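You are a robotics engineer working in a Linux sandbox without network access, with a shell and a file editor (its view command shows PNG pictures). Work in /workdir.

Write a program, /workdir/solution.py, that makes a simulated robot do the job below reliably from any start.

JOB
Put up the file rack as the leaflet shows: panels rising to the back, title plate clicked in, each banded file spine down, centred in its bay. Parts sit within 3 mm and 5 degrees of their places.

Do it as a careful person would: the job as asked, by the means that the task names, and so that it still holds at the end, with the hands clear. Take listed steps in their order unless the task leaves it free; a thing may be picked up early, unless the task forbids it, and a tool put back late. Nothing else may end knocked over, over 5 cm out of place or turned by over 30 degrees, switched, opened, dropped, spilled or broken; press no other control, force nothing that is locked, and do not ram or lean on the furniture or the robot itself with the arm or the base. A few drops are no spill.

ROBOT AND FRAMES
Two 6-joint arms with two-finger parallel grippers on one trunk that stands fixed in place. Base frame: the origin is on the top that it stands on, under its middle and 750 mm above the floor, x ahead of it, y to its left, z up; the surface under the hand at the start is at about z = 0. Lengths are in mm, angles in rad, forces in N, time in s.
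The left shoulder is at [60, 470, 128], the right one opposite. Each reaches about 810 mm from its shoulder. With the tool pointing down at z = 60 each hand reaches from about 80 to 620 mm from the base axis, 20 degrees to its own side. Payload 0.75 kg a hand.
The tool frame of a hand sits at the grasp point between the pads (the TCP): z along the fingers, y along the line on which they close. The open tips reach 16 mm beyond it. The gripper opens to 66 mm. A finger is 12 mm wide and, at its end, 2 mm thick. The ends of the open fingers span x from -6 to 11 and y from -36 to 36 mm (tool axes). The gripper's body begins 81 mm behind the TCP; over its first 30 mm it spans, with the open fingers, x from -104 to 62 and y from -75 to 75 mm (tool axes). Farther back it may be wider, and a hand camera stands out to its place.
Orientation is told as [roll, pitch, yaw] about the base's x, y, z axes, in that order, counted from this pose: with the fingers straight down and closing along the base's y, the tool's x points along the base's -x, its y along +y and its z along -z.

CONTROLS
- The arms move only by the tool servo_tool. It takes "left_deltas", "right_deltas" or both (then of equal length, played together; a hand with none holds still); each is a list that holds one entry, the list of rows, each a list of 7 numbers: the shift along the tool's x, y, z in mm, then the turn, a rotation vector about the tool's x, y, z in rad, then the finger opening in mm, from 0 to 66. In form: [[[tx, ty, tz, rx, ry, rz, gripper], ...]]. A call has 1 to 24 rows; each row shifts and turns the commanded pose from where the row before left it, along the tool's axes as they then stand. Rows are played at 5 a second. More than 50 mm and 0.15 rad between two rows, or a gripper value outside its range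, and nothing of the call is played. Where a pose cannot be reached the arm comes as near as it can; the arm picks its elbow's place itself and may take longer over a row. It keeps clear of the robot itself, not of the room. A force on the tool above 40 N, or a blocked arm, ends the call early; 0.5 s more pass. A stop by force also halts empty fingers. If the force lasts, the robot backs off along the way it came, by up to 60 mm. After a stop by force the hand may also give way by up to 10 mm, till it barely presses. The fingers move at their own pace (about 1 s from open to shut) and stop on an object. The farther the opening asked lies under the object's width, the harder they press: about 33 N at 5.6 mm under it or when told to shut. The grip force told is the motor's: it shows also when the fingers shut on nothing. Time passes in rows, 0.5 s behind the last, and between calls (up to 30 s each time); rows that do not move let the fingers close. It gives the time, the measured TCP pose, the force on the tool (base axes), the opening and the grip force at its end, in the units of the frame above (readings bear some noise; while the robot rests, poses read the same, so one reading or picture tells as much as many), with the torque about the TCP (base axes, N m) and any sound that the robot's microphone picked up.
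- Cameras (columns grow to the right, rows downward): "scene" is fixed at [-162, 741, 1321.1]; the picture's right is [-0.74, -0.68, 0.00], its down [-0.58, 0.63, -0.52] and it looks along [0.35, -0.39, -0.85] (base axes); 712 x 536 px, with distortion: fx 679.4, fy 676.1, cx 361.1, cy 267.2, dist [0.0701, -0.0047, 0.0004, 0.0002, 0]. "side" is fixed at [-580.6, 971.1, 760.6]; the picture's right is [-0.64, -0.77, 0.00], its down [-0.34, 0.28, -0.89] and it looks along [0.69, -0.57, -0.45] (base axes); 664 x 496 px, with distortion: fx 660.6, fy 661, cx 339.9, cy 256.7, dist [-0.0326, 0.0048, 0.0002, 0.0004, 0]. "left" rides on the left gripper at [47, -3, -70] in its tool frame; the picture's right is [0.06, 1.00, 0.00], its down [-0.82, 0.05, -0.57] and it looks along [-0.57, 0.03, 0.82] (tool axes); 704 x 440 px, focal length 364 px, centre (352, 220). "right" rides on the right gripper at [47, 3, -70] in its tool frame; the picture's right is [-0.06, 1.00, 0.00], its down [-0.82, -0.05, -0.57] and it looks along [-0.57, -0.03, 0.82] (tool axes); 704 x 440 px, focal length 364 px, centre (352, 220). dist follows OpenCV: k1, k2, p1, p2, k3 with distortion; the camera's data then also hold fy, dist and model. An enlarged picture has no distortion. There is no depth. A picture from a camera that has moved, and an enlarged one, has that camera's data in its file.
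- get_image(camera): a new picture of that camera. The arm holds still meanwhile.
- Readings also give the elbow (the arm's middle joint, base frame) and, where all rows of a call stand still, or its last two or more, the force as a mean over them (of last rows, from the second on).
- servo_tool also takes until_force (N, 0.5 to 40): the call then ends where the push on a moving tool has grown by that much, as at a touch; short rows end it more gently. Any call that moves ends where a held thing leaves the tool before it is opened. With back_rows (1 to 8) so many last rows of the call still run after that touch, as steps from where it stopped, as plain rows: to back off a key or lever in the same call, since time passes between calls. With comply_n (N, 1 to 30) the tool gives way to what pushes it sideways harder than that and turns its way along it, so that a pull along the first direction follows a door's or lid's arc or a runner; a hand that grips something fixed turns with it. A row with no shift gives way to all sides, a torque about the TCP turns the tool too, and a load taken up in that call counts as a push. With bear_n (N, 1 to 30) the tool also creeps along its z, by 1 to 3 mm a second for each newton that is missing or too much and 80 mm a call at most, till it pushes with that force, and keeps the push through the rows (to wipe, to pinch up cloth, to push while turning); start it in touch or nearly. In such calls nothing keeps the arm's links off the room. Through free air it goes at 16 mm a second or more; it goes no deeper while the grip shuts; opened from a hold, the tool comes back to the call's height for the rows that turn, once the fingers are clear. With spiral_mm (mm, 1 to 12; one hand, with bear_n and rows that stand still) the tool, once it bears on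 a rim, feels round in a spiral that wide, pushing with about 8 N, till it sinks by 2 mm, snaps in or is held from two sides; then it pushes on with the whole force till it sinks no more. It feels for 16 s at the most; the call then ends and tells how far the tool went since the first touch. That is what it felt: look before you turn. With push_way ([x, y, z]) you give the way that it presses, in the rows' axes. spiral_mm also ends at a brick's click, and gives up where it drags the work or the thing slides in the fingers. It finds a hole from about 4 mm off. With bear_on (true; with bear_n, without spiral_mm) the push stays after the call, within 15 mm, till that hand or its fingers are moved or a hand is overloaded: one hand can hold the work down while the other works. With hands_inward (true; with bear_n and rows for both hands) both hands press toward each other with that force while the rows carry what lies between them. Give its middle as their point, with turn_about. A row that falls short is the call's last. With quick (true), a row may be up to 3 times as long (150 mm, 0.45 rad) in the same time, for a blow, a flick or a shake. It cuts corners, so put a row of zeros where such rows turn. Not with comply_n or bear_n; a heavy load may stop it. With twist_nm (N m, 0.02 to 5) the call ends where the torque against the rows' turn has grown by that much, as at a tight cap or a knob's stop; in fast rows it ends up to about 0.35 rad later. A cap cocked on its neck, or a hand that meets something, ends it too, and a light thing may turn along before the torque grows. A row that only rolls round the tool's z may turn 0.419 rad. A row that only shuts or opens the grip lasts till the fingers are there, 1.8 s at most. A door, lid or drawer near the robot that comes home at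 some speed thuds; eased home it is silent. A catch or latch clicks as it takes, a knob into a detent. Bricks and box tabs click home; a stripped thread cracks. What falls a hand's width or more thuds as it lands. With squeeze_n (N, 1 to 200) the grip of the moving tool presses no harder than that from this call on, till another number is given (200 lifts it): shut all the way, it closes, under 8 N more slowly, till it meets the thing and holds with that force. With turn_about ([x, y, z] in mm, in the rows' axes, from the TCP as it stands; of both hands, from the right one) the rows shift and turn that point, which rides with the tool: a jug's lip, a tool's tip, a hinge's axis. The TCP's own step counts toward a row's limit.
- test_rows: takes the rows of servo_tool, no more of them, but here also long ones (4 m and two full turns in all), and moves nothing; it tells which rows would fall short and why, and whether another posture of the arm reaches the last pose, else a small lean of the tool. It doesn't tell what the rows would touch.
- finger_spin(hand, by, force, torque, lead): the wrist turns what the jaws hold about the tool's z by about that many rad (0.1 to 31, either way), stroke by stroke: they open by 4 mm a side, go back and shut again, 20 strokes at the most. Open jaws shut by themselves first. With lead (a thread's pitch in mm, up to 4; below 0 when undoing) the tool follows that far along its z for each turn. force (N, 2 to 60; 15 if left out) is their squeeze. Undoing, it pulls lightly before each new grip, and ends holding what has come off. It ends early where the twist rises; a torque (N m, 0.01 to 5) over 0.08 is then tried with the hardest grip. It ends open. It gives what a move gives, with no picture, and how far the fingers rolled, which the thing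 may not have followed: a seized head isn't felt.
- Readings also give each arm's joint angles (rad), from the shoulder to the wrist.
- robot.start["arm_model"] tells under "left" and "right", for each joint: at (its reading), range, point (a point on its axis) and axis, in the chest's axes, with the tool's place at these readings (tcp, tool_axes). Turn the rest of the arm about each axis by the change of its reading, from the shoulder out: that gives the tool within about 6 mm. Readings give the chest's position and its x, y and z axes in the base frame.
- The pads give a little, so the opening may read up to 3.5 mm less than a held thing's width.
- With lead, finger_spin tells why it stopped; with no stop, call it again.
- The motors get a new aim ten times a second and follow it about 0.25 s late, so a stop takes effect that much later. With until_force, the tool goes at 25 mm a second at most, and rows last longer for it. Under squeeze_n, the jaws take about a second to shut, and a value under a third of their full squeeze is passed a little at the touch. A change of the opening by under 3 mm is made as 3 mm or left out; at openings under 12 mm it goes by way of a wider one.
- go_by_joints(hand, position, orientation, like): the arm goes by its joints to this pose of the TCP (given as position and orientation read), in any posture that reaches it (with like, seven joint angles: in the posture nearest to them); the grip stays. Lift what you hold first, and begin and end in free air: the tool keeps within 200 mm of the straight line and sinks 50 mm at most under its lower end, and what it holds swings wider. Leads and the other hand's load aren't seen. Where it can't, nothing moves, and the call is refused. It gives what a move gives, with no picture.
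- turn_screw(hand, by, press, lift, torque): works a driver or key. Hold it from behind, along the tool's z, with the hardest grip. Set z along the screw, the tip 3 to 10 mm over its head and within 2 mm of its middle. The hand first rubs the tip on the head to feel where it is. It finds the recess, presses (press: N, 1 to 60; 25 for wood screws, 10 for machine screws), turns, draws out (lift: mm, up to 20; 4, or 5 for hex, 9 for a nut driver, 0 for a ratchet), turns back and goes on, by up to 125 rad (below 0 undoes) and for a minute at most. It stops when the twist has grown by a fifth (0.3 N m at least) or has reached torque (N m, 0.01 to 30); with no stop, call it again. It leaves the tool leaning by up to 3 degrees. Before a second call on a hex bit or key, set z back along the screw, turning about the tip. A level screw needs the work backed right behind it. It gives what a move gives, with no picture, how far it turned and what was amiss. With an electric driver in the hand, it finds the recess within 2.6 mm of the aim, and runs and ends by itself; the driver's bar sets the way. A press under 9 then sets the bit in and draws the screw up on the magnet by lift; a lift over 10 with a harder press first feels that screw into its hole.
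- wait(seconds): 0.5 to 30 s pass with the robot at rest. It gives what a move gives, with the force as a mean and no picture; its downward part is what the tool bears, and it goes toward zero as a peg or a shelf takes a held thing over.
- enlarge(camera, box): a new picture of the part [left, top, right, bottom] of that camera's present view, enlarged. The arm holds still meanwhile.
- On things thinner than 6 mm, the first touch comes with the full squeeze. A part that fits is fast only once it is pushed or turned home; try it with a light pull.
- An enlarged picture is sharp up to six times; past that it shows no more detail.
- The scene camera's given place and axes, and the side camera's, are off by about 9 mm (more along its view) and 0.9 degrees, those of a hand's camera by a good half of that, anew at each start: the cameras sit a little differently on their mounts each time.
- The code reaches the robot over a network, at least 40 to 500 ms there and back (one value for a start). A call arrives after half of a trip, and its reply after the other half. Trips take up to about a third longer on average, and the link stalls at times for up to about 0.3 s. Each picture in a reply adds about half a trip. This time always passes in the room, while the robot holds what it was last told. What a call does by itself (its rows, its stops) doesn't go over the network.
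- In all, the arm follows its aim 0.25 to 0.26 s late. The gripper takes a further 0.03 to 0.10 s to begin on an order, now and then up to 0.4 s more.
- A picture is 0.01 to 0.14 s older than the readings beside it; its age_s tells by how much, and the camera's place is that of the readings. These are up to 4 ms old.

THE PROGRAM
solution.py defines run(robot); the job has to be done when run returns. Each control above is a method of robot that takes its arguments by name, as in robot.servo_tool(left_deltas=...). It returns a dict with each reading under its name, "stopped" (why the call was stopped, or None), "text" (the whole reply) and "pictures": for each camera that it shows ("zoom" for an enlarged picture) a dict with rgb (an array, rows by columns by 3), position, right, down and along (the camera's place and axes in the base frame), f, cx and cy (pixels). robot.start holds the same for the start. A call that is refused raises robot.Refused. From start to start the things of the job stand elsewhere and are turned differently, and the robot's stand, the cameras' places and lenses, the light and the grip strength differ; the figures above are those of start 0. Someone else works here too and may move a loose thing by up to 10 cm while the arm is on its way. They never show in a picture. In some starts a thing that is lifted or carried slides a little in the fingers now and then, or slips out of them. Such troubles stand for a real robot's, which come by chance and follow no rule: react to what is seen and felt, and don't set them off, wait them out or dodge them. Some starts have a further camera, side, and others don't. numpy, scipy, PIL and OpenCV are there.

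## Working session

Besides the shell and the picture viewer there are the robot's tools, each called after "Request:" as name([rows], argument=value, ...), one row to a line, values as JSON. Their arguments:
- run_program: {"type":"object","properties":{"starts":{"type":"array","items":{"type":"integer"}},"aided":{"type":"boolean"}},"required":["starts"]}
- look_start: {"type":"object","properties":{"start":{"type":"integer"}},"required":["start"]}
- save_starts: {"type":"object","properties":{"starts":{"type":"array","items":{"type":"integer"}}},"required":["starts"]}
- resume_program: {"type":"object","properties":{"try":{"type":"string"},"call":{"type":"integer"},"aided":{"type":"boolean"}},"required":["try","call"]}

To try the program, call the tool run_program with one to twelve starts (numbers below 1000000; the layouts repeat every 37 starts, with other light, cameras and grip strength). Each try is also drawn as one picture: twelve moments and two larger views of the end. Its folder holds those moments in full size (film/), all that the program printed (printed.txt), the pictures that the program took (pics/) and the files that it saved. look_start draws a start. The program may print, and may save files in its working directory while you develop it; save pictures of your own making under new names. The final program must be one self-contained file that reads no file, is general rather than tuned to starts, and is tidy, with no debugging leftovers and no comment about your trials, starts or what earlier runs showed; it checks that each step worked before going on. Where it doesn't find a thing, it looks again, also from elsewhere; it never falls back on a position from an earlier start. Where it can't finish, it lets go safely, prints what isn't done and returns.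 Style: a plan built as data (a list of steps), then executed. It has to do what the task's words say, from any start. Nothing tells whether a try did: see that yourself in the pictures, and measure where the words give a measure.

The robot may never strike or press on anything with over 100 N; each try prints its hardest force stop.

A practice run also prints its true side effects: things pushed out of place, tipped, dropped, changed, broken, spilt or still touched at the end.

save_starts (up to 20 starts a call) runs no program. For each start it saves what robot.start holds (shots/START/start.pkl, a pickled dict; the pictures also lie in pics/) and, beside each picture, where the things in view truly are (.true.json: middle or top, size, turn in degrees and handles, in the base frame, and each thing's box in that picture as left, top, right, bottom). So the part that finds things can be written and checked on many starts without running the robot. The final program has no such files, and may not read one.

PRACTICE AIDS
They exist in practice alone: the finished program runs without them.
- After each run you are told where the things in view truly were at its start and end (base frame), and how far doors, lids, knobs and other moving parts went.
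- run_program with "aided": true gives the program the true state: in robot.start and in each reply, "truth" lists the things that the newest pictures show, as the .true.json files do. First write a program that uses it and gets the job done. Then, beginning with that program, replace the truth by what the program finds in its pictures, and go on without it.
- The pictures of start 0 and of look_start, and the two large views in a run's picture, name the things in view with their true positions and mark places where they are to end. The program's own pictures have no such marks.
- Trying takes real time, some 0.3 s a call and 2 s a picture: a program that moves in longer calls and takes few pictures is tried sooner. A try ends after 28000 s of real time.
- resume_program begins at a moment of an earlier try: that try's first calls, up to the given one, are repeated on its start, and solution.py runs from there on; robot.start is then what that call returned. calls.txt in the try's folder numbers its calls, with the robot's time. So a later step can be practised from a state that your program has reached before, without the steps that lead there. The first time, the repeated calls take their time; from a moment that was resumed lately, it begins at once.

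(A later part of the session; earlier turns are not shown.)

Request:
run_program(starts=[38,40,48,55,57,63], aided=true)

```text
start 38: the program ran to its end; ended at 575 s after 294 calls; force stops 0; side effects: none; picture: runs/024_start38/film.png
truly, at the start (base frame, mm): slotted rack base middle [320.0, 110.0, 14.0], turned -90.0 degrees; lowest rack panel middle [345.0, 386.0, 50.0], turned -90.0 degrees; low rack panel middle [345.0, 518.0, 60.0], turned -90.0 degrees; medium rack panel middle [345.0, 342.0, 70.0], turned -90.0 degrees; tall rack panel middle [345.0, 474.0, 80.0], turned -90.0 degrees; tallest rack panel middle [345.0, 436.0, 90.0], turned -90.0 degrees; blue banded file middle [351.0, -200.0, 126.0], turned -101.0 degrees; orange banded file middle [371.0, -94.0, 126.0], turned -101.0 degrees; purple banded file middle [341.0, -253.0, 126.0], turned -101.0 degrees; yellow banded file middle [361.0, -147.0, 126.0], turned -101.0 degrees; title plate middle [220.0, 430.0, 25.0], turned -90.0 degrees; dusting cloth middle [333.0, -518.0, 83.0], its own corners [[461.0, -501.0, 75.0], [450.0, -487.0, 80.0], [452.0, -484.0, 86.0], [452.0, -510.0, 91.0]], 27% lying open; panel holder middle [315.0, 430.0, 10.0], turned -90.0 degrees; file rack leaflet middle [554.0, 380.0, 133.0], turned -90.0 degrees; black-spined folder cover middle [411.0, -542.0, 63.0], turned to -0.0 degrees (shut 0.0, open 182.0); sky-blue folder cover middle [433.0, -541.0, 71.0], turned to -0.0 degrees (shut 0.0, open 182.0)
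truly, at the end (base frame, mm): slotted rack base middle [318.0, 150.0, 14.0], turned -90.0 degrees; lowest rack panel middle [345.0, 343.0, 23.0], turned 167.0 degrees; low rack panel middle [298.0, 150.0, 63.0], turned 180.0 degrees; medium rack panel middle [339.0, 150.0, 73.0], turned 180.0 degrees; tall rack panel middle [378.0, 149.0, 83.0], turned 180.0 degrees; tallest rack panel middle [418.0, 150.0, 93.0], turned 180.0 degrees; blue banded file middle [351.0, -200.0, 126.0], turned -101.0 degrees; orange banded file middle [371.0, -94.0, 126.0], turned -101.0 degrees; purple banded file middle [341.0, -253.0, 126.0], turned -101.0 degrees; yellow banded file middle [361.0, -147.0, 126.0], turned -101.0 degrees; title plate middle [220.0, 430.0, 25.0], turned -90.0 degrees; dusting cloth middle [333.0, -518.0, 83.0], its own corners [[461.0, -501.0, 75.0], [450.0, -487.0, 80.0], [452.0, -484.0, 86.0], [452.0, -510.0, 91.0]], 27% lying open; panel holder middle [315.0, 430.0, 10.0], turned -90.0 degrees; black-spined folder cover middle [411.0, -542.0, 63.0], turned to -0.0 degrees (shut 0.0, open 182.0); black-spined folder middle [416.0, -529.0, 54.0], turned -98.0 degrees; sky-blue folder cover middle [433.0, -541.0, 71.0], turned to -0.0 degrees (shut 0.0, open 182.0)
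truly, parts that move: black-spined folder cover turns from 0 (shut) to 182 (open) degrees: -0 at the start, -0 to -0 on the way, -0 at the end; sky-blue folder cover turns from 0 (shut) to 182 (open) degrees: -0 at the start, -0 to -0 on the way, -0 at the end; stationery drawer slides from 0 (shut) to 270 (open) mm: 0 at the start, 0 to 0 on the way, 0 at the end
Could not put in the 90 mm panel: the 90 mm panel or the base is not where it should be.
Could not put in the 90 mm panel: the 90 mm panel or the base is not where it should be.
Could not put in the 90 mm panel: the 90 mm panel does not find its slot.
Could not put in the 90 mm panel: the 90 mm panel does not find its slot.

start 40: the program ran to its end; ended at 884 s after 488 calls; force stops 0; side effects: none; picture: runs/024_start40/film.png
truly, at the start (base frame, mm): slotted rack base middle [317.0, 197.0, 14.0], turned -91.0 degrees; lowest rack panel middle [345.0, 486.0, 50.0], turned -90.0 degrees; low rack panel middle [345.0, 618.0, 60.0], turned -90.0 degrees; medium rack panel middle [345.0, 442.0, 70.0], turned -90.0 degrees; tall rack panel middle [345.0, 574.0, 80.0], turned -90.0 degrees; tallest rack panel middle [345.0, 536.0, 90.0], turned -90.0 degrees; blue banded file middle [362.0, -175.0, 126.0], turned -91.0 degrees; orange banded file middle [363.0, -67.0, 126.0], turned -91.0 degrees; purple banded file middle [361.0, -229.0, 126.0], turned -91.0 degrees; yellow banded file middle [362.0, -121.0, 126.0], turned -91.0 degrees; title plate middle [220.0, 530.0, 25.0], turned -90.0 degrees; dusting cloth middle [333.0, -418.0, 83.0], its own corners [[461.0, -401.0, 75.0], [450.0, -387.0, 80.0], [452.0, -384.0, 86.0], [452.0, -410.0, 91.0]], 27% lying open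; black-spined folder cover middle [411.0, -442.0, 63.0], turned to -0.0 degrees (shut 0.0, open 182.0); sky-blue folder cover middle [433.0, -441.0, 71.0], turned to -0.0 degrees (shut 0.0, open 182.0); video adapter box flap middle [319.0, -672.0, 118.0], turned to 0.0 degrees (shut 0.0, open 165.0); sky-blue folder middle [439.0, -428.0, 68.0], turned -98.0 degrees
truly, at the end (base frame, mm): slotted rack base middle [317.0, 197.0, 14.0], turned -91.0 degrees; lowest rack panel middle [257.0, 197.0, 53.0], turned 179.0 degrees; low rack panel middle [297.0, 197.0, 63.0], turned 179.0 degrees; medium rack panel middle [337.0, 196.0, 73.0], turned 179.0 degrees; tall rack panel middle [377.0, 195.0, 83.0], turned 179.0 degrees; tallest rack panel middle [417.0, 195.0, 93.0], turned 179.0 degrees; blue banded file middle [278.0, 197.0, 146.0], turned -1.0 degrees; orange banded file middle [317.0, 193.0, 146.0], turned -1.0 degrees; purple banded file middle [357.0, 194.0, 146.0], turned -1.0 degrees; yellow banded file middle [396.0, 193.0, 146.0], turned -2.0 degrees; title plate middle [213.0, 199.0, 33.0], turned -91.0 degrees; dusting cloth middle [333.0, -418.0, 83.0], its own corners [[461.0, -401.0, 75.0], [450.0, -387.0, 80.0], [452.0, -384.0, 86.0], [452.0, -410.0, 91.0]], 27% lying open; black-spined folder cover middle [411.0, -442.0, 63.0], turned to -0.0 degrees (shut 0.0, open 182.0); sky-blue folder cover middle [433.0, -441.0, 71.0], turned to -0.0 degrees (shut 0.0, open 182.0); black-spined folder middle [416.0, -429.0, 54.0], turned -98.0 degrees; sky-blue folder middle [439.0, -428.0, 68.0], turned -98.0 degrees
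truly, parts that move: black-spined folder cover turns from 0 (shut) to 182 (open) degrees: -0 at the start, -0 to -0 on the way, -0 at the end; sky-blue folder cover turns from 0 (shut) to 182 (open) degrees: -0 at the start, -0 to -0 on the way, -0 at the end; video adapter box flap turns from 0 (shut) to 165 (open) degrees: 0 at the start, 0 to 0 on the way, 0 at the end; stationery drawer slides from 0 (shut) to 270 (open) mm: 0 at the start, 0 to 0 on the way, 0 at the end
Could not put in the blue file: the blue file does not stand in the middle of its bay.
The rack is put up.

start 48: the program ran to its end; ended at 1261 s after 699 calls; force stops 0; side effects: none; picture: runs/024_start48/film.png
truly, at the start (base frame, mm): slotted rack base middle [320.0, 10.0, 14.0], turned -90.0 degrees; lowest rack panel middle [345.0, 286.0, 50.0], turned -90.0 degrees; low rack panel middle [345.0, 418.0, 60.0], turned -90.0 degrees; medium rack panel middle [345.0, 242.0, 70.0], turned -90.0 degrees; tall rack panel middle [345.0, 374.0, 80.0], turned -90.0 degrees; tallest rack panel middle [345.0, 336.0, 90.0], turned -90.0 degrees; blue banded file middle [416.0, -311.0, 126.0], turned -71.0 degrees; orange banded file middle [381.0, -209.0, 126.0], turned -71.0 degrees; purple banded file middle [434.0, -362.0, 126.0], turned -71.0 degrees; yellow banded file middle [399.0, -260.0, 126.0], turned -71.0 degrees; title plate middle [220.0, 330.0, 25.0], turned -90.0 degrees; panel holder middle [315.0, 330.0, 10.0], turned -90.0 degrees; folder stand middle [408.0, -286.0, 25.0], turned -71.0 degrees; file rack leaflet middle [558.0, 298.0, 133.0], turned -89.0 degrees; document envelope middle [694.0, -34.0, 186.0], turned -88.0 degrees; document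 envelope middle [718.0, -33.0, 181.0], turned -88.0 degrees
truly, at the end (base frame, mm): slotted rack base middle [317.0, 33.0, 14.0], turned -90.0 degrees; lowest rack panel middle [257.0, 33.0, 53.0], turned -180.0 degrees; low rack panel middle [297.0, 33.0, 63.0], turned 180.0 degrees; medium rack panel middle [337.0, 33.0, 73.0], turned -180.0 degrees; tall rack panel middle [374.0, 33.0, 83.0], turned 180.0 degrees; tallest rack panel middle [420.0, 33.0, 93.0], turned 180.0 degrees; blue banded file middle [277.0, 34.0, 146.0], turned 0.0 degrees; orange banded file middle [316.0, 33.0, 146.0], turned 0.0 degrees; purple banded file middle [356.0, 33.0, 146.0], turned 0.0 degrees; yellow banded file middle [396.0, 32.0, 146.0], turned 0.0 degrees; title plate middle [213.0, 33.0, 33.0], turned -90.0 degrees; dusting cloth middle [333.0, -618.0, 83.0], its own corners [[461.0, -602.0, 75.0], [450.0, -587.0, 80.0], [452.0, -584.0, 86.0], [451.0, -610.0, 91.0]], 27% lying open; panel holder middle [315.0, 330.0, 10.0], turned -90.0 degrees; folder stand middle [408.0, -286.0, 25.0], turned -71.0 degrees; black-spined folder middle [416.0, -629.0, 54.0], turned -98.0 degrees; sky-blue folder middle [439.0, -629.0, 68.0], turned -98.0 degrees
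truly, parts that move: black-spined folder cover turns from 0 (shut) to 182 (open) degrees: -0 at the start, -0 to -0 on the way, -0 at the end; stationery drawer slides from 0 (shut) to 270 (open) mm: 0 at the start, 0 to 0 on the way, 0 at the end
Could not put in the yellow file: the yellow file does not stand in the middle of its bay.
Could not put in the yellow file: the yellow file is not between the fingers.
Could not put in the purple file: the purple file does not stand in the middle of its bay.
Could not put in the orange file: the orange file does not stand in the middle of its bay.
Could not put in the orange file: the orange file or the base is not where it should be.
The rack is put up.

start 55: the program ran to its end; ended at 503 s after 263 calls; force stops 0; side effects: none; picture: runs/024_start55/film.png
truly, at the start (base frame, mm): slotted rack base middle [320.0, 10.0, 14.0], turned -90.0 degrees; lowest rack panel middle [345.0, 286.0, 50.0], turned -90.0 degrees; low rack panel middle [345.0, 418.0, 60.0], turned -90.0 degrees; medium rack panel middle [345.0, 242.0, 70.0], turned -90.0 degrees; tall rack panel middle [345.0, 374.0, 80.0], turned -90.0 degrees; tallest rack panel middle [345.0, 336.0, 90.0], turned -90.0 degrees; blue banded file middle [338.0, -299.0, 126.0], turned -90.0 degrees; orange banded file middle [338.0, -191.0, 126.0], turned -90.0 degrees; purple banded file middle [338.0, -353.0, 126.0], turned -90.0 degrees; yellow banded file middle [338.0, -245.0, 126.0], turned -90.0 degrees; title plate middle [220.0, 330.0, 25.0], turned -90.0 degrees; panel holder middle [315.0, 330.0, 10.0], turned -90.0 degrees; file rack leaflet middle [554.0, 280.0, 133.0], turned -90.0 degrees; folder stand middle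 [338.0, -272.0, 25.0], turned -90.0 degrees; document envelope middle [694.0, -34.0, 186.0], turned -88.0 degrees; document envelope middle [718.0, -33.0, 181.0], turned -88.0 degrees
truly, at the end (base frame, mm): slotted rack base middle [318.0, 37.0, 14.0], turned -91.0 degrees; lowest rack panel middle [335.0, 286.0, 58.0], turned -90.0 degrees; low rack panel middle [300.0, 37.0, 63.0], turned 179.0 degrees; medium rack panel middle [338.0, 37.0, 73.0], turned 179.0 degrees; tall rack panel middle [378.0, 36.0, 83.0], turned 179.0 degrees; tallest rack panel middle [418.0, 36.0, 93.0], turned 179.0 degrees; blue banded file middle [338.0, -299.0, 126.0], turned -90.0 degrees; orange banded file middle [338.0, -191.0, 126.0], turned -90.0 degrees; purple banded file middle [338.0, -353.0, 126.0], turned -90.0 degrees; yellow banded file middle [338.0, -245.0, 126.0], turned -90.0 degrees; title plate middle [220.0, 330.0, 25.0], turned -90.0 degrees; dusting cloth middle [333.0, -618.0, 83.0], its own corners [[461.0, -602.0, 75.0], [450.0, -587.0, 80.0], [452.0, -584.0, 86.0], [451.0, -610.0, 91.0]], 27% lying open; panel holder middle [315.0, 330.0, 10.0], turned -90.0 degrees; folder stand middle [338.0, -272.0, 25.0], turned -90.0 degrees; black-spined folder middle [416.0, -629.0, 54.0], turned -98.0 degrees; sky-blue folder middle [439.0, -629.0, 68.0], turned -98.0 degrees
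truly, parts that move: black-spined folder cover turns from 0 (shut) to 182 (open) degrees: -0 at the start, -0 to -0 on the way, -0 at the end; stationery drawer slides from 0 (shut) to 270 (open) mm: 0 at the start, 0 to 0 on the way, 0 at the end
Could not put in the 90 mm panel: the left arm was stopped: stopped in row 7 (left hand): the held thing left the tool; the comman
Could not put in the 90 mm panel: the 90 mm panel is not to be found.
Could not put in the 90 mm panel: the 90 mm panel is not between the fingers.
Could not put in the 90 mm panel: the 90 mm panel is not between the fingers.

start 57: the program ran to its end; ended at 925 s after 527 calls; force stops 0; side effects: none; picture: runs/024_start57/film.png
truly, at the start (base frame, mm): slotted rack base middle [320.0, 210.0, 14.0], turned -90.0 degrees; lowest rack panel middle [345.0, 486.0, 50.0], turned -90.0 degrees; low rack panel middle [345.0, 618.0, 60.0], turned -90.0 degrees; medium rack panel middle [345.0, 442.0, 70.0], turned -90.0 degrees; tall rack panel middle [345.0, 574.0, 80.0], turned -90.0 degrees; tallest rack panel middle [345.0, 536.0, 90.0], turned -90.0 degrees; blue banded file middle [374.0, -99.0, 126.0], turned -85.0 degrees; orange banded file middle [365.0, 9.0, 126.0], turned -85.0 degrees; purple banded file middle [379.0, -153.0, 126.0], turned -85.0 degrees; yellow banded file middle [370.0, -45.0, 126.0], turned -85.0 degrees; title plate middle [220.0, 530.0, 25.0], turned -90.0 degrees; dusting cloth middle [333.0, -418.0, 83.0], its own corners [[461.0, -401.0, 75.0], [450.0, -387.0, 80.0], [452.0, -384.0, 86.0], [452.0, -410.0, 91.0]], 27% lying open; panel holder middle [315.0, 530.0, 10.0], turned -90.0 degrees; black-spined folder cover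 middle [411.0, -442.0, 63.0], turned to -0.0 degrees (shut 0.0, open 182.0); sky-blue folder cover middle [433.0, -441.0, 71.0], turned to -0.0 degrees (shut 0.0, open 182.0); video adapter box flap middle [319.0, -672.0, 118.0], turned to 0.0 degrees (shut 0.0, open 165.0)
truly, at the end (base frame, mm): slotted rack base middle [318.0, 242.0, 14.0], turned -90.0 degrees; lowest rack panel middle [258.0, 242.0, 53.0], turned 180.0 degrees; low rack panel middle [298.0, 242.0, 63.0], turned 180.0 degrees; medium rack panel middle [338.0, 243.0, 73.0], turned -180.0 degrees; tall rack panel middle [378.0, 242.0, 83.0], turned 180.0 degrees; tallest rack panel middle [418.0, 242.0, 93.0], turned -180.0 degrees; blue banded file middle [278.0, 240.0, 146.0], turned 0.0 degrees; orange banded file middle [318.0, 240.0, 146.0], turned 0.0 degrees; purple banded file middle [355.0, 240.0, 146.0], turned 0.0 degrees; yellow banded file middle [395.0, 241.0, 146.0], turned -1.0 degrees; title plate middle [214.0, 242.0, 33.0], turned -90.0 degrees; dusting cloth middle [333.0, -418.0, 83.0], its own corners [[461.0, -401.0, 75.0], [450.0, -387.0, 80.0], [452.0, -384.0, 86.0], [452.0, -410.0, 91.0]], 27% lying open; black-spined folder cover middle [411.0, -442.0, 63.0], turned to -0.0 degrees (shut 0.0, open 182.0); sky-blue folder cover middle [433.0, -441.0, 71.0], turned to -0.0 degrees (shut 0.0, open 182.0); black-spined folder middle [416.0, -429.0, 54.0], turned -98.0 degrees; sky-blue folder middle [439.0, -428.0, 68.0], turned -98.0 degrees
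truly, parts that move: black-spined folder cover turns from 0 (shut) to 182 (open) degrees: -0 at the start, -0 to -0 on the way, -0 at the end; sky-blue folder cover turns from 0 (shut) to 182 (open) degrees: -0 at the start, -0 to -0 on the way, -0 at the end; video adapter box flap turns from 0 (shut) to 165 (open) degrees: 0 at the start, 0 to 0 on the way, 0 at the end; stationery drawer slides from 0 (shut) to 270 (open) mm: 0 at the start, 0 to 0 on the way, 0 at the end
The rack is put up.

start 63: the program ran to its end; ended at 670 s after 344 calls; force stops 3, the hardest at 40 N; side effects: none; picture: runs/024_start63/film.png
truly, at the start (base frame, mm): slotted rack base middle [320.0, 10.0, 14.0], turned -90.0 degrees; lowest rack panel middle [345.0, 286.0, 50.0], turned -90.0 degrees; low rack panel middle [345.0, 418.0, 60.0], turned -90.0 degrees; medium rack panel middle [345.0, 242.0, 70.0], turned -90.0 degrees; tall rack panel middle [345.0, 374.0, 80.0], turned -90.0 degrees; tallest rack panel middle [345.0, 336.0, 90.0], turned -90.0 degrees; blue banded file middle [348.0, -342.0, 126.0], turned -112.0 degrees; orange banded file middle [388.0, -241.0, 126.0], turned -112.0 degrees; purple banded file middle [328.0, -392.0, 126.0], turned -112.0 degrees; yellow banded file middle [368.0, -291.0, 126.0], turned -112.0 degrees; title plate middle [220.0, 330.0, 25.0], turned -90.0 degrees; panel holder middle [315.0, 330.0, 10.0], turned -90.0 degrees; file rack leaflet middle [556.0, 265.0, 133.0], turned -91.0 degrees; folder stand middle [358.0, -316.0, 25.0], turned -112.0 degrees; document envelope middle [694.0, -34.0, 186.0], turned -88.0 degrees; document envelope middle [718.0, -33.0, 181.0], turned -88.0 degrees
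truly, at the end (base frame, mm): slotted rack base middle [228.0, 50.0, 14.0], turned -91.0 degrees; lowest rack panel middle [167.0, 50.0, 53.0], turned 179.0 degrees; low rack panel middle [208.0, 50.0, 63.0], turned 179.0 degrees; medium rack panel middle [248.0, 49.0, 73.0], turned 179.0 degrees; tall rack panel middle [288.0, 48.0, 83.0], turned 179.0 degrees; tallest rack panel middle [327.0, 48.0, 93.0], turned 179.0 degrees; blue banded file middle [348.0, -342.0, 126.0], turned -112.0 degrees; orange banded file middle [388.0, -241.0, 126.0], turned -111.0 degrees; purple banded file middle [328.0, -392.0, 126.0], turned -112.0 degrees; yellow banded file middle [349.0, -284.0, 126.0], turned -112.0 degrees; title plate middle [124.0, 52.0, 33.0], turned -91.0 degrees; dusting cloth middle [333.0, -618.0, 83.0], its own corners [[461.0, -602.0, 75.0], [450.0, -587.0, 80.0], [452.0, -584.0, 86.0], [451.0, -610.0, 91.0]], 27% lying open; panel holder middle [315.0, 330.0, 10.0], turned -90.0 degrees; folder stand middle [358.0, -316.0, 25.0], turned -112.0 degrees; index card middle [360.0, 570.0, 1.0], turned -87.0 degrees; black-spined folder middle [416.0, -629.0, 54.0], turned -98.0 degrees
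truly, parts that move: black-spined folder cover turns from 0 (shut) to 182 (open) degrees: -0 at the start, -0 to -0 on the way, -0 at the end
Could not make room for the files: the base is not where it was.
Could not make room for the files: the base stands too near to the stand.
Could not fetch the yellow file: the right arm was stopped: stopped in row 7 (right hand): the held thing left the tool; the comma
Could not fetch the yellow file: the right arm was stopped: stopped in row 8 (right hand): the force on the tool passed its limit
Could not fetch the yellow file: the right arm was stopped: stopped in row 8 (right hand): the force on the tool passed its limit
Could not fetch the yellow file: the right arm was stopped: stopped in row 6 (right hand): the force on the tool passed its limit
```

```bash
cd /workdir; sed -n '/== put in the 90 mm panel 0/,$p' runs/024_start38/dev.txt | cut -c1-210|head -32; echo; sed -n '/== put in the 90 mm panel 0/,$p' runs/024_start55/dev.txt | cut -c1-330; echo; sed -n '/== make room for the files 0/,/== put in the 170/p;/== fetch the yellow file 0/,$p' runs/024_start63/dev.txt | cut -c1-330
```

```text
== put in the 90 mm panel 0 182 355.9 30
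  hover [1.] 90 mm  sh 0.00/1.00 err [ 0.9 -0.7 -0.1] t0
  post base sh 0.92/0.92 err [-2.2 -0.8]
  watch 90 mm  sh 0.82/0.80 err [-3.5 -2.6 11.6] t6 fault [-5.72 -3.49 31.6 ] [-1.75  5.26  0.36]
    enter [ 8.56  0.26 26.17] [12.99  2.55 24.15] [12.12  1.39 24.34]
  watch 90 mm  sh 0.85/0.51 err [-4.3 -0.4  9.4] t10 fault [-12.87  -3.26  25.42] [-1.3  -3.61  0.01]
Could not put in the 90 mm panel: the 90 mm panel or the base is not where it should be.
== put in the 90 mm panel 1 210 407.8 32
  post base sh 0.91/0.91 err [-1.9 -1.3]
  watch 90 mm  sh 0.92/0.50 err [-4.8  0.1  7.7] t10 fault [-0.31  4.22 36.73] [0.8  0.1  0.09]
Could not put in the 90 mm panel: the 90 mm panel or the base is not where it should be.
== put in the 90 mm panel 2 216 413.9 32
  post base sh 0.86/0.86 err [-2.1 -1.2]
  watch 90 mm  sh 0.93/0.93 err [-6.4 -2.6  5.9] t6 fault [ 1.31 -0.45 36.88] [ 0.22  5.38 -0.07]
    enter [ 4.67  0.83 25.01] [ 8.93  2.02 23.58] [ 7.94  2.35 22.99]
  watch 90 mm  sh 0.94/0.95 err [-7.8 -2.9  6.8] t3 fault [-2.36 -1.82 37.77] [-0.83  1.21  0.5 ]
    enter [ 6.93 -0.17 25.72] [ 7.93  2.48 25.05] [ 7.76  1.52 24.5 ]
  watch 90 mm  sh 0.92/0.88 err [-6.3 -2.3  5.7] t4 fault [-6.94  0.71 28.75] [ 1.23  1.63 -0.09]
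    enter [ 5.86  1.8  24.79] [ 9.57  4.22 24.09] [10.02  2.62 23.83]
Could not put in the 90 mm panel: the 90 mm panel does not find its slot.
== put in the 90 mm panel 3 250 473.2 35
  post base sh 0.91/0.91 err [-1.9 -1.3]
  watch 90 mm  sh 0.94/0.86 err [-9.9 -3.4 10. ] t3 fault [-2.82 -5.85 34.03] [-1.39  2.43  0.07]
    enter [ 6.92  2.12 27.49] [ 8.89  5.97 26.81] [ 9.53  5.84 26.09]
  watch 90 mm  sh 0.94/0.86 err [-9.4 -4.3  8.8] t5 fault [-3.94  0.6  29.77] [ 0.73  1.01 -0.75]
    enter [ 6.22  1.69 26.39] [ 8.06  4.52 25.43] [10.08  3.98 24.16]
  watch 90 mm  sh 0.94/0.83 err [-9.1 -3.   8.3] t4 fault [-4.3  -1.11 29.29] [-0.1   1.31 -0.51]
    enter [ 6.56 -0.28 25.89] [ 8.23  2.2  25.31] [ 8.84  2.66 24.46]
Could not put in the 90 mm panel: the 90 mm panel does not find its slot.
   #290 ["stopped in row 7 (left hand): the force on the tool changed by as much as was asked; the commanded pose now lies on the row's line, as far along as the tool got"]
Not done: put in the 90 mm panel; put in the title plate; click the title plate in; straighten the panels; fetch the yellow file; put in the yellow file; fetch the purple file; put in the purple file; fetch the

== put in the 90 mm panel 0 194 377.7 28
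  hover [1.] 90 mm  sh 0.00/1.00 err [-2.7  1.3 -0.5] t0
   #202 ['stopped in row 7 (left hand): the held thing left the tool; the commanded pose is now the measured one']
Could not put in the 90 mm panel: the left arm was stopped: stopped in row 7 (left hand): the held thing left the tool; the commanded pose is now the measured one.
== put in the 90 mm panel 1 206 401.1 29
  panels (0,) [0.75 0.56]
  found 90 mm  err [-69.3 -40.8  -7.2] t8
  post base sh 0.94/0.94 err [2.  3.1]
  watch 90 mm  sh 0.84/0.59 err [ -79.6 -271.9  -19. ] t8 fault [ 23.65  -0.71 -14.  ] [-0.17  0.06  0.02]
Could not put in the 90 mm panel: the 90 mm panel is not to be found.
== put in the 90 mm panel 2 220 421.5 31
  panels (0,) [0.79 0.53]
  found 90 mm  err [-69.4 -38.2  -7.2] t8
  post base sh 0.94/0.94 err [2.4 2.8]
  watch 90 mm  sh 0.82/0.63 err [ -79.  -273.9  -19. ] t8 fault [ 25.72  -0.12 -14.  ] [0.56 0.05 0.16]
Could not put in the 90 mm panel: the 90 mm panel is not between the fingers.
== put in the 90 mm panel 3 245 463.7 34
  post base sh 0.93/0.93 err [2.7 3.4]
  watch 90 mm  sh 0.81/0.66 err [ -78.3 -273.2  -18.5] t8 fault [ 24.22  -0.34 -13.48] [ 0.89 -0.09  0.03]
Could not put in the 90 mm panel: the 90 mm panel is not between the fingers.
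Not done: put in the 90 mm panel; put in the title plate; click the title plate in; straighten the panels; fetch the yellow file; put in the yellow file; fetch the purple file; put in the purple file; fetch the orange file; put in the orange file; fetch the blue file; put in the blue file; clear the hands

== make room for the files 0 50 103.5 18
  room base sh 0.27/0.27 err [91.4 -1.7]
Could not make room for the files: the base is not where it was.
== make room for the files 1 56 114.8 18
  post base sh 0.22/0.22 err [91.7 -1.2]
  POST base sh 0.94/0.94 err [ 0.3 -1.7]
  post base sh 0.99/0.99 err [ 0.5 -1.2]
  room base sh 0.83/0.83 err [-1.2 -1.4]
    room 45.019648585236375 [ 0.05  0.62 -0.23]
    room 33.1 [-1.31 46.27 -2.16]
  post base sh 0.99/0.99 err [ 0.1 -0.8]
Could not make room for the files: the base stands too near to the stand.
== make room for the files 2 83 168.8 19
  post base sh 0.99/0.99 err [ 0.3 -1.2]
== put in the 170 mm panel 0 85 171.1 19
== fetch the yellow file 0 271 484.8 35
  hover [0.98 0.98 0.98] yellow sh 0.00/0.98 err [-4.  -0.6  0.1] t0
   #285 ['stopped in row 7 (right hand): the held thing left the tool; the commanded pose is now the measured one']
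Could not fetch the yellow file: the right arm was stopped: stopped in row 7 (right hand): the held thing left the tool; the commanded pose is now the measured one.
== fetch the yellow file 1 289 517.1 36
  files [0.08 0.06 0.01 0.05] [0.   0.69 0.79 0.75 0.84]
  found yellow err [20.1 -8.7  0.2] t0
  found purple err [-4.5  0.2 -0.4] t0
  found orange err [-0.9 -1.  -1.1] t0
  found blue f err [-4.9  0.3 -0.8] t0
  hover [0.83 0.96 1.  ] yellow sh 0.00/0.83 err [20.8 -9.   0.4] t0
   #315 ['stopped in row 8 (right hand): the force on the tool passed its limit at 40 N (the readings are from after the stop); the commanded pose is now the measured one']
Could not fetch the yellow file: the right arm was stopped: stopped in row 8 (right hand): the force on the tool passed its limit at 40 N (the readings are from after the stop); the commanded pose is now the measured one.
== fetch the yellow file 2 318 582.3 46
   #321 ['stopped in row 8 (right hand): the force on the tool passed its limit at 40 N (the readings are from after the stop); the commanded pose is now the measured one']
Could not fetch the yellow file: the right arm was stopped: stopped in row 8 (right hand): the force on the tool passed its limit at 40 N (the readings are from after the stop); the commanded pose is now the measured one.
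== fetch the yellow file 3 324 592.6 46
   #331 ['stopped in row 6 (right hand): the force on the tool passed its limit at 40 N (the readings are from after the stop); the commanded pose is now the measured one']
Could not fetch the yellow file: the right arm was stopped: stopped in row 6 (right hand): the force on the tool passed its limit at 40 N (the readings are from after the stop); the commanded pose is now the measured one.
   #341 ["stopped in row 6 (right hand): the force on the tool changed by as much as was asked; the commanded pose now lies on the row's line, as far along as the tool got"]
Not done: fetch the yellow file; put in the yellow file; fetch the purple file; put in the purple file; fetch the orange file; put in the orange file; fetch the blue file; put in the blue file; clear the hands
```

```bash
cd /workdir && wc -l src/*.py && ls runs | tail -5 && cat src/a_geom.py src/a_solid.py src/b_arm.py
```

```text
   97 src/a_geom.py
   89 src/a_solid.py
  211 src/b_arm.py
  173 src/c_view.py
  125 src/d_things.py
   72 src/e_calib.py
  163 src/f_desk.py
  160 src/g_survey.py
  455 src/h_job.py
   51 src/x_dev.py
 1596 total
024_start40
024_start48
024_start55
024_start57
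024_start63
import re
from contextlib import suppress
from copy import copy
from functools import lru_cache, partial
from itertools import islice, permutations, product
from math import dist

import cv2
import numpy as np
from numpy.linalg import norm
from scipy.ndimage import gaussian_filter1d
from scipy.optimize import least_squares, minimize
from scipy.spatial import ConvexHull
from scipy.spatial.distance import cdist
from scipy.spatial.transform import Rotation

DEG = np.pi / 180


# ---------------------------------------------------------------- rigid poses

def shift(x=0.0, y=0.0, z=0.0):
    T = np.eye(4)
    T[:3, 3] = x, y, z
    return T


def turn(axis, angle):
    """A turn about the axis "x", "y" or "z"."""
    i, j = {"x": (1, 2), "y": (2, 0), "z": (0, 1)}[axis]
    T = np.eye(4)
    T[i, i] = T[j, j] = np.cos(angle)
    T[j, i] = np.sin(angle)
    T[i, j] = -T[j, i]
    return T


def to_pose(v):
    """The pose for a shift v[:3] and a rotation vector v[3:]."""
    T = shift(*v[:3])
    T[:3, :3] = cv2.Rodrigues(np.array(v[3:6], float))[0]
    return T


def to_vector(T):
    return np.r_[T[:3, 3], Rotation.from_matrix(T[:3, :3]).as_rotvec()]


def inv(T):
    U = np.eye(4)
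    U[:3, :3] = T[:3, :3].T
    U[:3, 3] = -T[:3, :3].T @ T[:3, 3]
    return U


def apply(T, points):
    return np.asarray(points, float) @ T[:3, :3].T + T[:3, 3]


def blend(A, B, s):
    """The pose at the fraction s of the straight way from A to B."""
    return A @ to_pose(s * to_vector(inv(A) @ B))


def way_length(A, B):
    """The way from one pose to another in mm; a turn counts with a lever of 330 mm."""
    step = to_vector(inv(A) @ B)
    return max(norm(step[:3]), 330 * norm(step[3:]))


def step_counts(poses, step):
    return [int(way_length(A, B) / step) + 1 for A, B in zip(poses, poses[1:])]


def spreads(mm, degrees):
    return np.r_[[mm] * 3, [degrees * DEG] * 3]


def flat_pose(x, y, yaw):
    return shift(x, y) @ turn("z", yaw)


def yaw_of(T):
    return np.arctan2(T[1, 0], T[0, 0])


DOWN = np.diag([-1.0, 1.0, -1.0, 1.0])


def tool_pose(position, yaw=0.0, pitch=0.0):
    """Fingers down, turned by yaw; a positive pitch makes the camera look more steeply down."""
    return shift(*position) @ turn("z", yaw) @ turn("y", pitch) @ DOWN


class Trouble(Exception):
    """A step did not work."""



# ---------------------------------------------------------------- shapes

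class Solid:
    """A convex body that may be in the way of a hand or of a line of sight."""

    def __init__(self, corners):
        corners = np.array(corners, float)
        hull = ConvexHull(corners)
        self.planes = np.unique(hull.equations.round(5), axis=0)
        pairs = {tuple(sorted(pair)) for a, b, c in hull.simplices for pair in ((a, b), (b, c), (a, c))}
        lines = [np.linspace(corners[a], corners[b], min(int(dist(corners[a], corners[b]) / 25) + 2, 16))
                 for a, b in pairs]
        self.points = np.unique(np.vstack(lines).round(3), axis=0)
        self.centre = corners.mean(0)
        self.radius = norm(corners - self.centre, axis=1).max()

    def heights(self, points):
        return points @ self.planes[:, :3].T + self.planes[:, 3]

    def distance(self, points):
        return self.heights(points).max(-1)

    def hides(self, points, eye, grow=-0.3):
        a, b = self.heights(points) - grow, self.heights(eye) - grow
        cut = a / np.where(abs(a - b) > 1e-9, a - b, 1e-9)
        enter = np.where(a > 0, np.where(b > 0, 2, cut), 0).max(-1)
        leave = np.where(b > 0, np.where(a > 0, -1, cut), 1).min(-1)
        return enter < leave


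def corners(xs, ys, zs):
    return list(product(xs, ys, zs))


def box(xs, ys, zs):
    return Solid(corners(xs, ys, zs))


def clearances(movers, others, enough):
    """The least distance between two lists of (pose, solid), for each of the movers' many poses."""
    least = np.full(len(movers[0][0]), float(enough))
    for pose, b in others:
        into = np.linalg.inv(pose)
        for poses, a in movers:
            T = into @ poses
            near = b.distance(T[:, :3, :3] @ a.centre + T[:, :3, 3]) < a.radius + least
            if near.any():
                R, t = T[near, :3, :3], T[near, None, :3, 3]
                least[near] = np.min([least[near], b.distance(a.points @ R.transpose(0, 2, 1) + t).min(1),
                                      a.distance((b.points - t) @ R).min(1)], axis=0)
    return least


@lru_cache(maxsize=None)
def fingers(gap):
    return [Solid(corners((-5, 10), (s * gap / 2, s * (gap / 2 + 4)), (16,))
                  + corners((-30, 26), (s * gap / 2, s * (gap / 2 + 34)), (-70,))) for s in (-1, 1)]


HAND_BODY = [box((-104, 62), (-38, 38), (-125, -81)), box((-35, 62), (-75, 75), (-125, -81)),
             box((-35, 45), (-38, 38), (-225, -125))]
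FOREARM = box((-35, 35), (-35, 35), (-40, 300))
UPPER_ARM = Solid(corners((-95, -25), (-40, 40), (-300,)) + corners((-90, 35), (-40, 40), (35,)))
PEDESTAL = box((-80, 80), (-80, 80), (-128, 45))
MAST = [box((-50, 50), (-50, 50), (0, 50)),
        Solid(corners((-25, 25), (-25, 25), (50,)) + corners((-220, -170), (-25, 25), (700,)))]


def edge(a, b, outward, sign=0, step=6.0):
    """Samples along an edge: point, direction, outward direction, and +1 if outside is brighter."""
    a, b = np.array(a, float), np.array(b, float)
    count = max(1, round(norm(b - a) / step))
    points = a + (b - a) * ((np.arange(count) + 0.5) / count)[:, None]
    return np.c_[points, np.tile(np.r_[(b - a) / norm(b - a), outward, sign], (count, 1))]


def rectangle(x, z, half_x, half_y, sign=0, step=6.0):
    """The edges of a level rectangle."""
    return np.vstack(
        [edge((x + s * half_x, 1 - half_y, z), (x + s * half_x, half_y - 1, z), (s, 0, 0), sign, step)
         for s in (-1, 1)]
        + [edge((x + 2 - half_x, s * half_y, z), (x + half_x - 2, s * half_y, z), (0, s, 0), sign, min(step, half_x / 3))
           for s in (-1, 1)])


def moved(T, edges):
    return np.c_[apply(T, edges[:, :3]), edges[:, 3:6] @ T[:3, :3].T, edges[:, 6:9] @ T[:3, :3].T, edges[:, 9]]

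# ---------------------------------------------------------------- the arms

class Arm:
    """One arm: its kinematics, its reading errors and moves that allow for joint friction.

    Joint angles are counted so that both arms look alike. True angles are the
    read ones plus `offset`; all poses given to or by this class are true ones.
    """

    UPPER, CRANK, FORE, HAND = 300.15, 59.57, 300.05, 199.83
    LOW = np.array([-3.0, -1.78, 0.3, -3.0, 0.12, -3.0])
    HIGH = np.array([3.0, 1.19, 3.05, 3.0, 2.16, 3.0])
    MIRROR = np.array([-1, 1, 1, -1, 1, -1])
    SIGHT = np.array([-np.sin(28 * DEG), 0, np.cos(28 * DEG)])
    # Weights of the terms of `lag_terms` (first sag, then friction), and how far they may be off.
    LAG = np.array([-4, 17, 5.5, 6.5, 1, 9, 2.3, 2.2, 6.6, 8.5, 6.9, 1.7, 3.3, 2.3]) * 1e-3
    LAG_SPREAD = np.array([2, 2, 2, 2, 2, 2, 1, 0.4, 1.5, 1.2, 1, 0.4, 0.7, 0.5]) * 1e-3

    def __init__(self, robot, side):
        start = robot.start
        self.robot, self.side = robot, side
        self.shoulder = np.round(np.add(start["arm_model"][side]["point"][1], start["chest position"]))
        self.offset = np.zeros(6)
        self.load = self.in_hand = None
        self.clicked = False
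        self.read(start)
        self.opening = float(np.clip(self.gap, 0, 66))
        self.mount = self.told_mount = inv(self.pose) @ camera_pose(start["pictures"][side])
        self.lag = self.LAG.copy()
        self.aim = self.command(self.angles, np.zeros(6))
        self.doubt = np.diag(np.r_[spreads(2, 0.3), self.LAG_SPREAD] ** 2)

    def frames(self, q):
        """Poses of the upper arm and the forearm, both at the elbow, and of the tool."""
        upper = shift(*self.shoulder) @ turn("z", q[0]) @ turn("y", q[1]) @ shift(self.CRANK, 0, self.UPPER)
        fore = upper @ turn("y", q[2])
        return upper, fore, (fore @ shift(z=self.FORE) @ turn("z", q[3]) @ turn("y", q[4]) @ turn("z", q[5])
                             @ shift(z=self.HAND))

    def solids(self, path=None):
        """The links and the hand as (pose, solid): as they stand, or with one pose for each step of a path."""
        upper, fore, tool = (self.frames(self.angles + self.offset) if path is None
                             else np.array([self.frames(q) for q in path]).swapaxes(0, 1))
        gap = round(self.load.thickness if self.load else self.opening)
        return [(upper, UPPER_ARM), (fore, FOREARM)] + [(tool, solid) for solid in HAND_BODY + fingers(gap)]

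    def fk(self, q):
        return self.frames(q)[2]

    def ik(self, T):
        """Joint angles for a tool pose. Beyond reach the elbow's angle falls below its limit."""
        w = T[:3, 3] - self.HAND * T[:3, 2] - self.shoulder
        upper, crank = np.hypot(self.UPPER, self.CRANK), np.arctan2(self.CRANK, self.UPPER)
        cosine = (w @ w - upper ** 2 - self.FORE ** 2) / (2 * upper * self.FORE)
        bend = np.arccos(np.clip(cosine, -1, 1))
        q0 = np.arctan2(w[1], w[0])
        q1 = (np.arctan2(np.hypot(w[0], w[1]), w[2]) - crank
              - np.arctan2(self.FORE * np.sin(bend), upper + self.FORE * np.cos(bend)))
        q2 = bend + crank
        R = (turn("z", q0) @ turn("y", q1 + q2))[:3, :3].T @ T[:3, :3]
        return np.array([q0, q1, q2 - max(0.0, cosine - 1), np.arctan2(R[1, 2], R[0, 2]),
                         np.arccos(np.clip(R[2, 2], -1, 1)), np.arctan2(R[2, 1], -R[2, 0])])

    def slack(self, q):
        """How far true joint angles stay inside their ranges (negative: outside)."""
        return np.minimum(q - self.offset - self.LOW, self.HIGH - q + self.offset)

    def reaches(self, T, margin=0.04):
        return self.slack(self.ik(T)).min() > margin

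    def read(self, reply):
        """Take in a reply: the coarse joint readings are refined by the finer tool position."""
        self.reply = reply
        q = np.delete(reply[self.side + "_joint angles"], 2) * (1 if self.side == "right" else self.MIRROR)
        here = self.fk(q)[:3, 3]
        J = np.array([self.fk(q + d)[:3, 3] - here for d in np.eye(6) * 1e-4]).T / 1e-4
        self.angles = q + J.T @ np.linalg.solve(J @ J.T + 1e4 * np.eye(3), reply[self.side + "_position"] - here)
        self.gap = reply[self.side + "_finger_gap"]
        self.force = np.array(reply[self.side + "_force"], float)
        self.clicked |= bool(re.search(r"heard:.*(snap|click)", reply["text"]))
        if self.load:
            self.load.pose = self.pose @ self.in_hand

    @property
    def pose(self):
        return self.fk(self.angles + self.offset)

    def lag_terms(self, q, ways):
        """The terms by which joints come to rest off their command, having moved in these directions."""
        _, fore, tool = self.frames(q)
        elbow, wrist, tcp = ((point - self.shoulder) @ [np.cos(q[0]), np.sin(q[0]), 0] / 300
                             for point in (fore[:3, 3], tool[:3, 3] - self.HAND * tool[:3, 2], tool[:3, 3]))
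        droop = np.cross(tool[:3, 2], [0, 0, -1]) @ (fore @ turn("z", q[3]))[:3, :3]
        terms = np.zeros((6, len(self.LAG)))
        terms[[1, 1, 1, 2, 2, 3, 4], range(7)] = 1, wrist, tcp - wrist, 1, wrist - elbow, droop[2], droop[1]
        terms[[0, 1, 1, 2, 3, 4, 5], range(7, 14)] = -ways[[0, 1, 1, 2, 3, 4, 5]] * [1, 1, wrist, 1, 1, 1, 1]
        return terms

    def command(self, q, ways):
        return self.fk(q - self.lag_terms(q, ways) @ self.lag)

    def blur(self, mm, degrees):
        """Grow less sure of the pose that the controller aims at."""
        self.doubt[:6, :6] += np.diag(spreads(mm, degrees) ** 2)

    def learn(self, ways, trusted):
        """A Kalman filter's update of the controller's aim and the lag's weights, after a free move."""
        q, terms = self.ik(self.aim), self.lag_terms(self.angles, ways)
        J = np.array([self.ik(self.aim @ to_pose(d)) - q for d in np.eye(6) * 1e-5]).T / 1e-5
        noise = J * spreads(0.3, 0.11) ** 2 @ J.T + np.diag(np.where(trusted, 1e-3, 0.02) ** 2)
        H = np.c_[J, terms]
        gain = self.doubt @ H.T @ np.linalg.inv(H @ self.doubt @ H.T + noise)
        step = gain @ (self.angles - q - terms @ self.lag)
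        self.aim, self.lag = self.aim @ to_pose(step[:6]), self.lag + step[6:]
        self.doubt = self.doubt - gain @ H @ self.doubt

    def send(self, aims, **options):
        """Play commanded poses, one a row."""
        rows = [[*map(float, to_vector(inv(a) @ b)), float(self.opening)] for a, b in zip([self.aim, *aims], aims)]
        try:
            self.read(self.robot.servo_tool(**{self.side + "_deltas": [rows]}, **options))
        except self.robot.Refused as refusal:
            raise Trouble(f"a move of the {self.side} arm was refused: {refusal}") from None
        back, carry = inv(aims[-1]) @ self.aim, np.eye(len(self.doubt))
        carry[:3, :3] = carry[3:6, 3:6] = back[:3, :3]
        carry[:3, 3:6] = np.cross(back[:3, 3], back[:3, :3], axis=0)
        self.doubt = carry @ self.doubt @ carry.T
        far = np.sqrt(way_length(self.aim, aims[-1]) / 300)
        self.blur(0.2 + far * (1.0 if self.load else 0.4), 0.04 + far * (0.15 if self.load else 0.05))
        self.aim = aims[-1]
        if self.reply["stopped"] or "out of reach" in self.reply["text"]:
            self.aim = self.fk(self.angles)
            self.blur(6, 1)
            raise Trouble(f"the {self.side} arm was stopped: {self.reply['stopped'] or 'no way there'}")

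    def drive(self, path, free=True, **options):
        """Go through read joint angles, each joint led by as much as it will lag."""
        path = np.vstack([self.angles, path])
        ways = np.clip(np.diff(path, axis=0) / 6e-4, -1, 1)
        aims = [self.aim]
        for aim in map(self.command, [*path, path[-1]], [ways[0], *ways, ways[-1]]):
            last, parts = aims[-1], int(way_length(aims[-1], aim) / 48) + 1
            aims += [blend(last, aim, (k + 1) / parts) for k in range(parts)]
        for k in range(1, len(aims), 24):
            self.send(aims[k:k + 24], **options)
        DRIVES.append((self.side, path, self.angles.copy(), free))  # DEV
        if free:
            self.learn(ways[-1], (ways[-1] * (path[-1] - path[-5:])).max(0) > 0.002)

    def route(self, poses, counts=None, about=np.eye(4)):
        """Closely spaced true joint angles through the poses; the frame `about` moves on straight lines."""
        path, back = [self.ik(poses[0])], inv(about)
        for A, B, count in zip(poses, poses[1:], counts or step_counts(poses, 15)):
            step = to_vector(inv(A @ about) @ B @ about)
            path += [self.ik(A @ about @ to_pose(step * (k + 1) / count) @ back) for k in range(count)]

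    def follow(self, path, pace=40.0, free=True, **options):
        """Move along a route by about `pace` mm a row at most, easing in and out of each call."""
        if self.slack(path[1:]).min() < -0.03:
            raise Trouble(f"the {self.side} arm cannot reach {np.round(self.fk(path[-1])[:3, 3])}")
        poses = [self.fk(q) for q in path]
        marks = np.cumsum([0] + [max(way_length(a, b), 250 * abs(p - q).max(), 1e-3)
                                 for a, b, p, q in zip(poses, poses[1:], path, path[1:])])
        calls = int(marks[-1] / (15 * pace)) + 1
        for call in range(calls):
            for rows in range(1, 21):
                eased = np.cumsum(np.minimum(np.minimum(np.arange(1, rows + 1), np.arange(rows, 0, -1)), 4))
                if eased[-1] * pace / 4 >= marks[-1] / calls:
                    break
            where = (call + eased / eased[-1]) / calls * marks[-1]
            self.drive(np.array([np.interp(where, marks, joint) for joint in path.T]).T - self.offset,
                       free, **options)

    def miss(self, T):
        """How far the tool is from a pose, in mm; a degree counts as 2 mm."""
        step = to_vector(inv(self.pose) @ T)
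        return max(norm(step[:3]), 2 * norm(step[3:]) / DEG)

    def go(self, *poses, pace=40.0, within=None, free=True, **options):
        """Go through the poses, then close in on the last one until it is met within so many mm."""
        self.follow(self.route([self.pose, *poses]), pace, free, **options)
        for _ in range(4):
            if within is None or self.miss(poses[-1]) < within:
                break
            self.follow(self.route([self.pose, poses[-1]]), pace)

    def feel(self, poses):
        """Go through a few poses in touch with something, one a row."""
        self.drive([self.ik(T) - self.offset for T in poses], free=False)

    def grip(self, opening):
        self.opening = opening
        self.send([self.aim] * 2)

    def gaze(self, eye, target, yaw):
        """The tool pose at which the camera, from `eye`, sees the target between the fingers."""
        way = np.subtract(target, eye) / norm(np.subtract(target, eye))
        across = [-np.sin(yaw), np.cos(yaw), 0]
        T = np.eye(4)
        T[:3, :3] = Rotation.align_vectors([way, across], [self.SIGHT, [0, 1, 0]], [np.inf, 1])[0].as_matrix()
        T[:3, 3] = eye - T[:3, :3] @ self.mount[:3, 3]
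        return T

    def take(self, thing, in_hand):
        """Note that the hand now bears a thing, or with None, that it no longer does."""
        change = (thing.weight if thing else 0) - (self.load.weight if self.load else 0)
        self.load, self.in_hand = thing, in_hand
        self.aim = shift(z=-0.7 * change) @ self.aim
        self.blur(0.4 * abs(change), 0.08 * abs(change))
```

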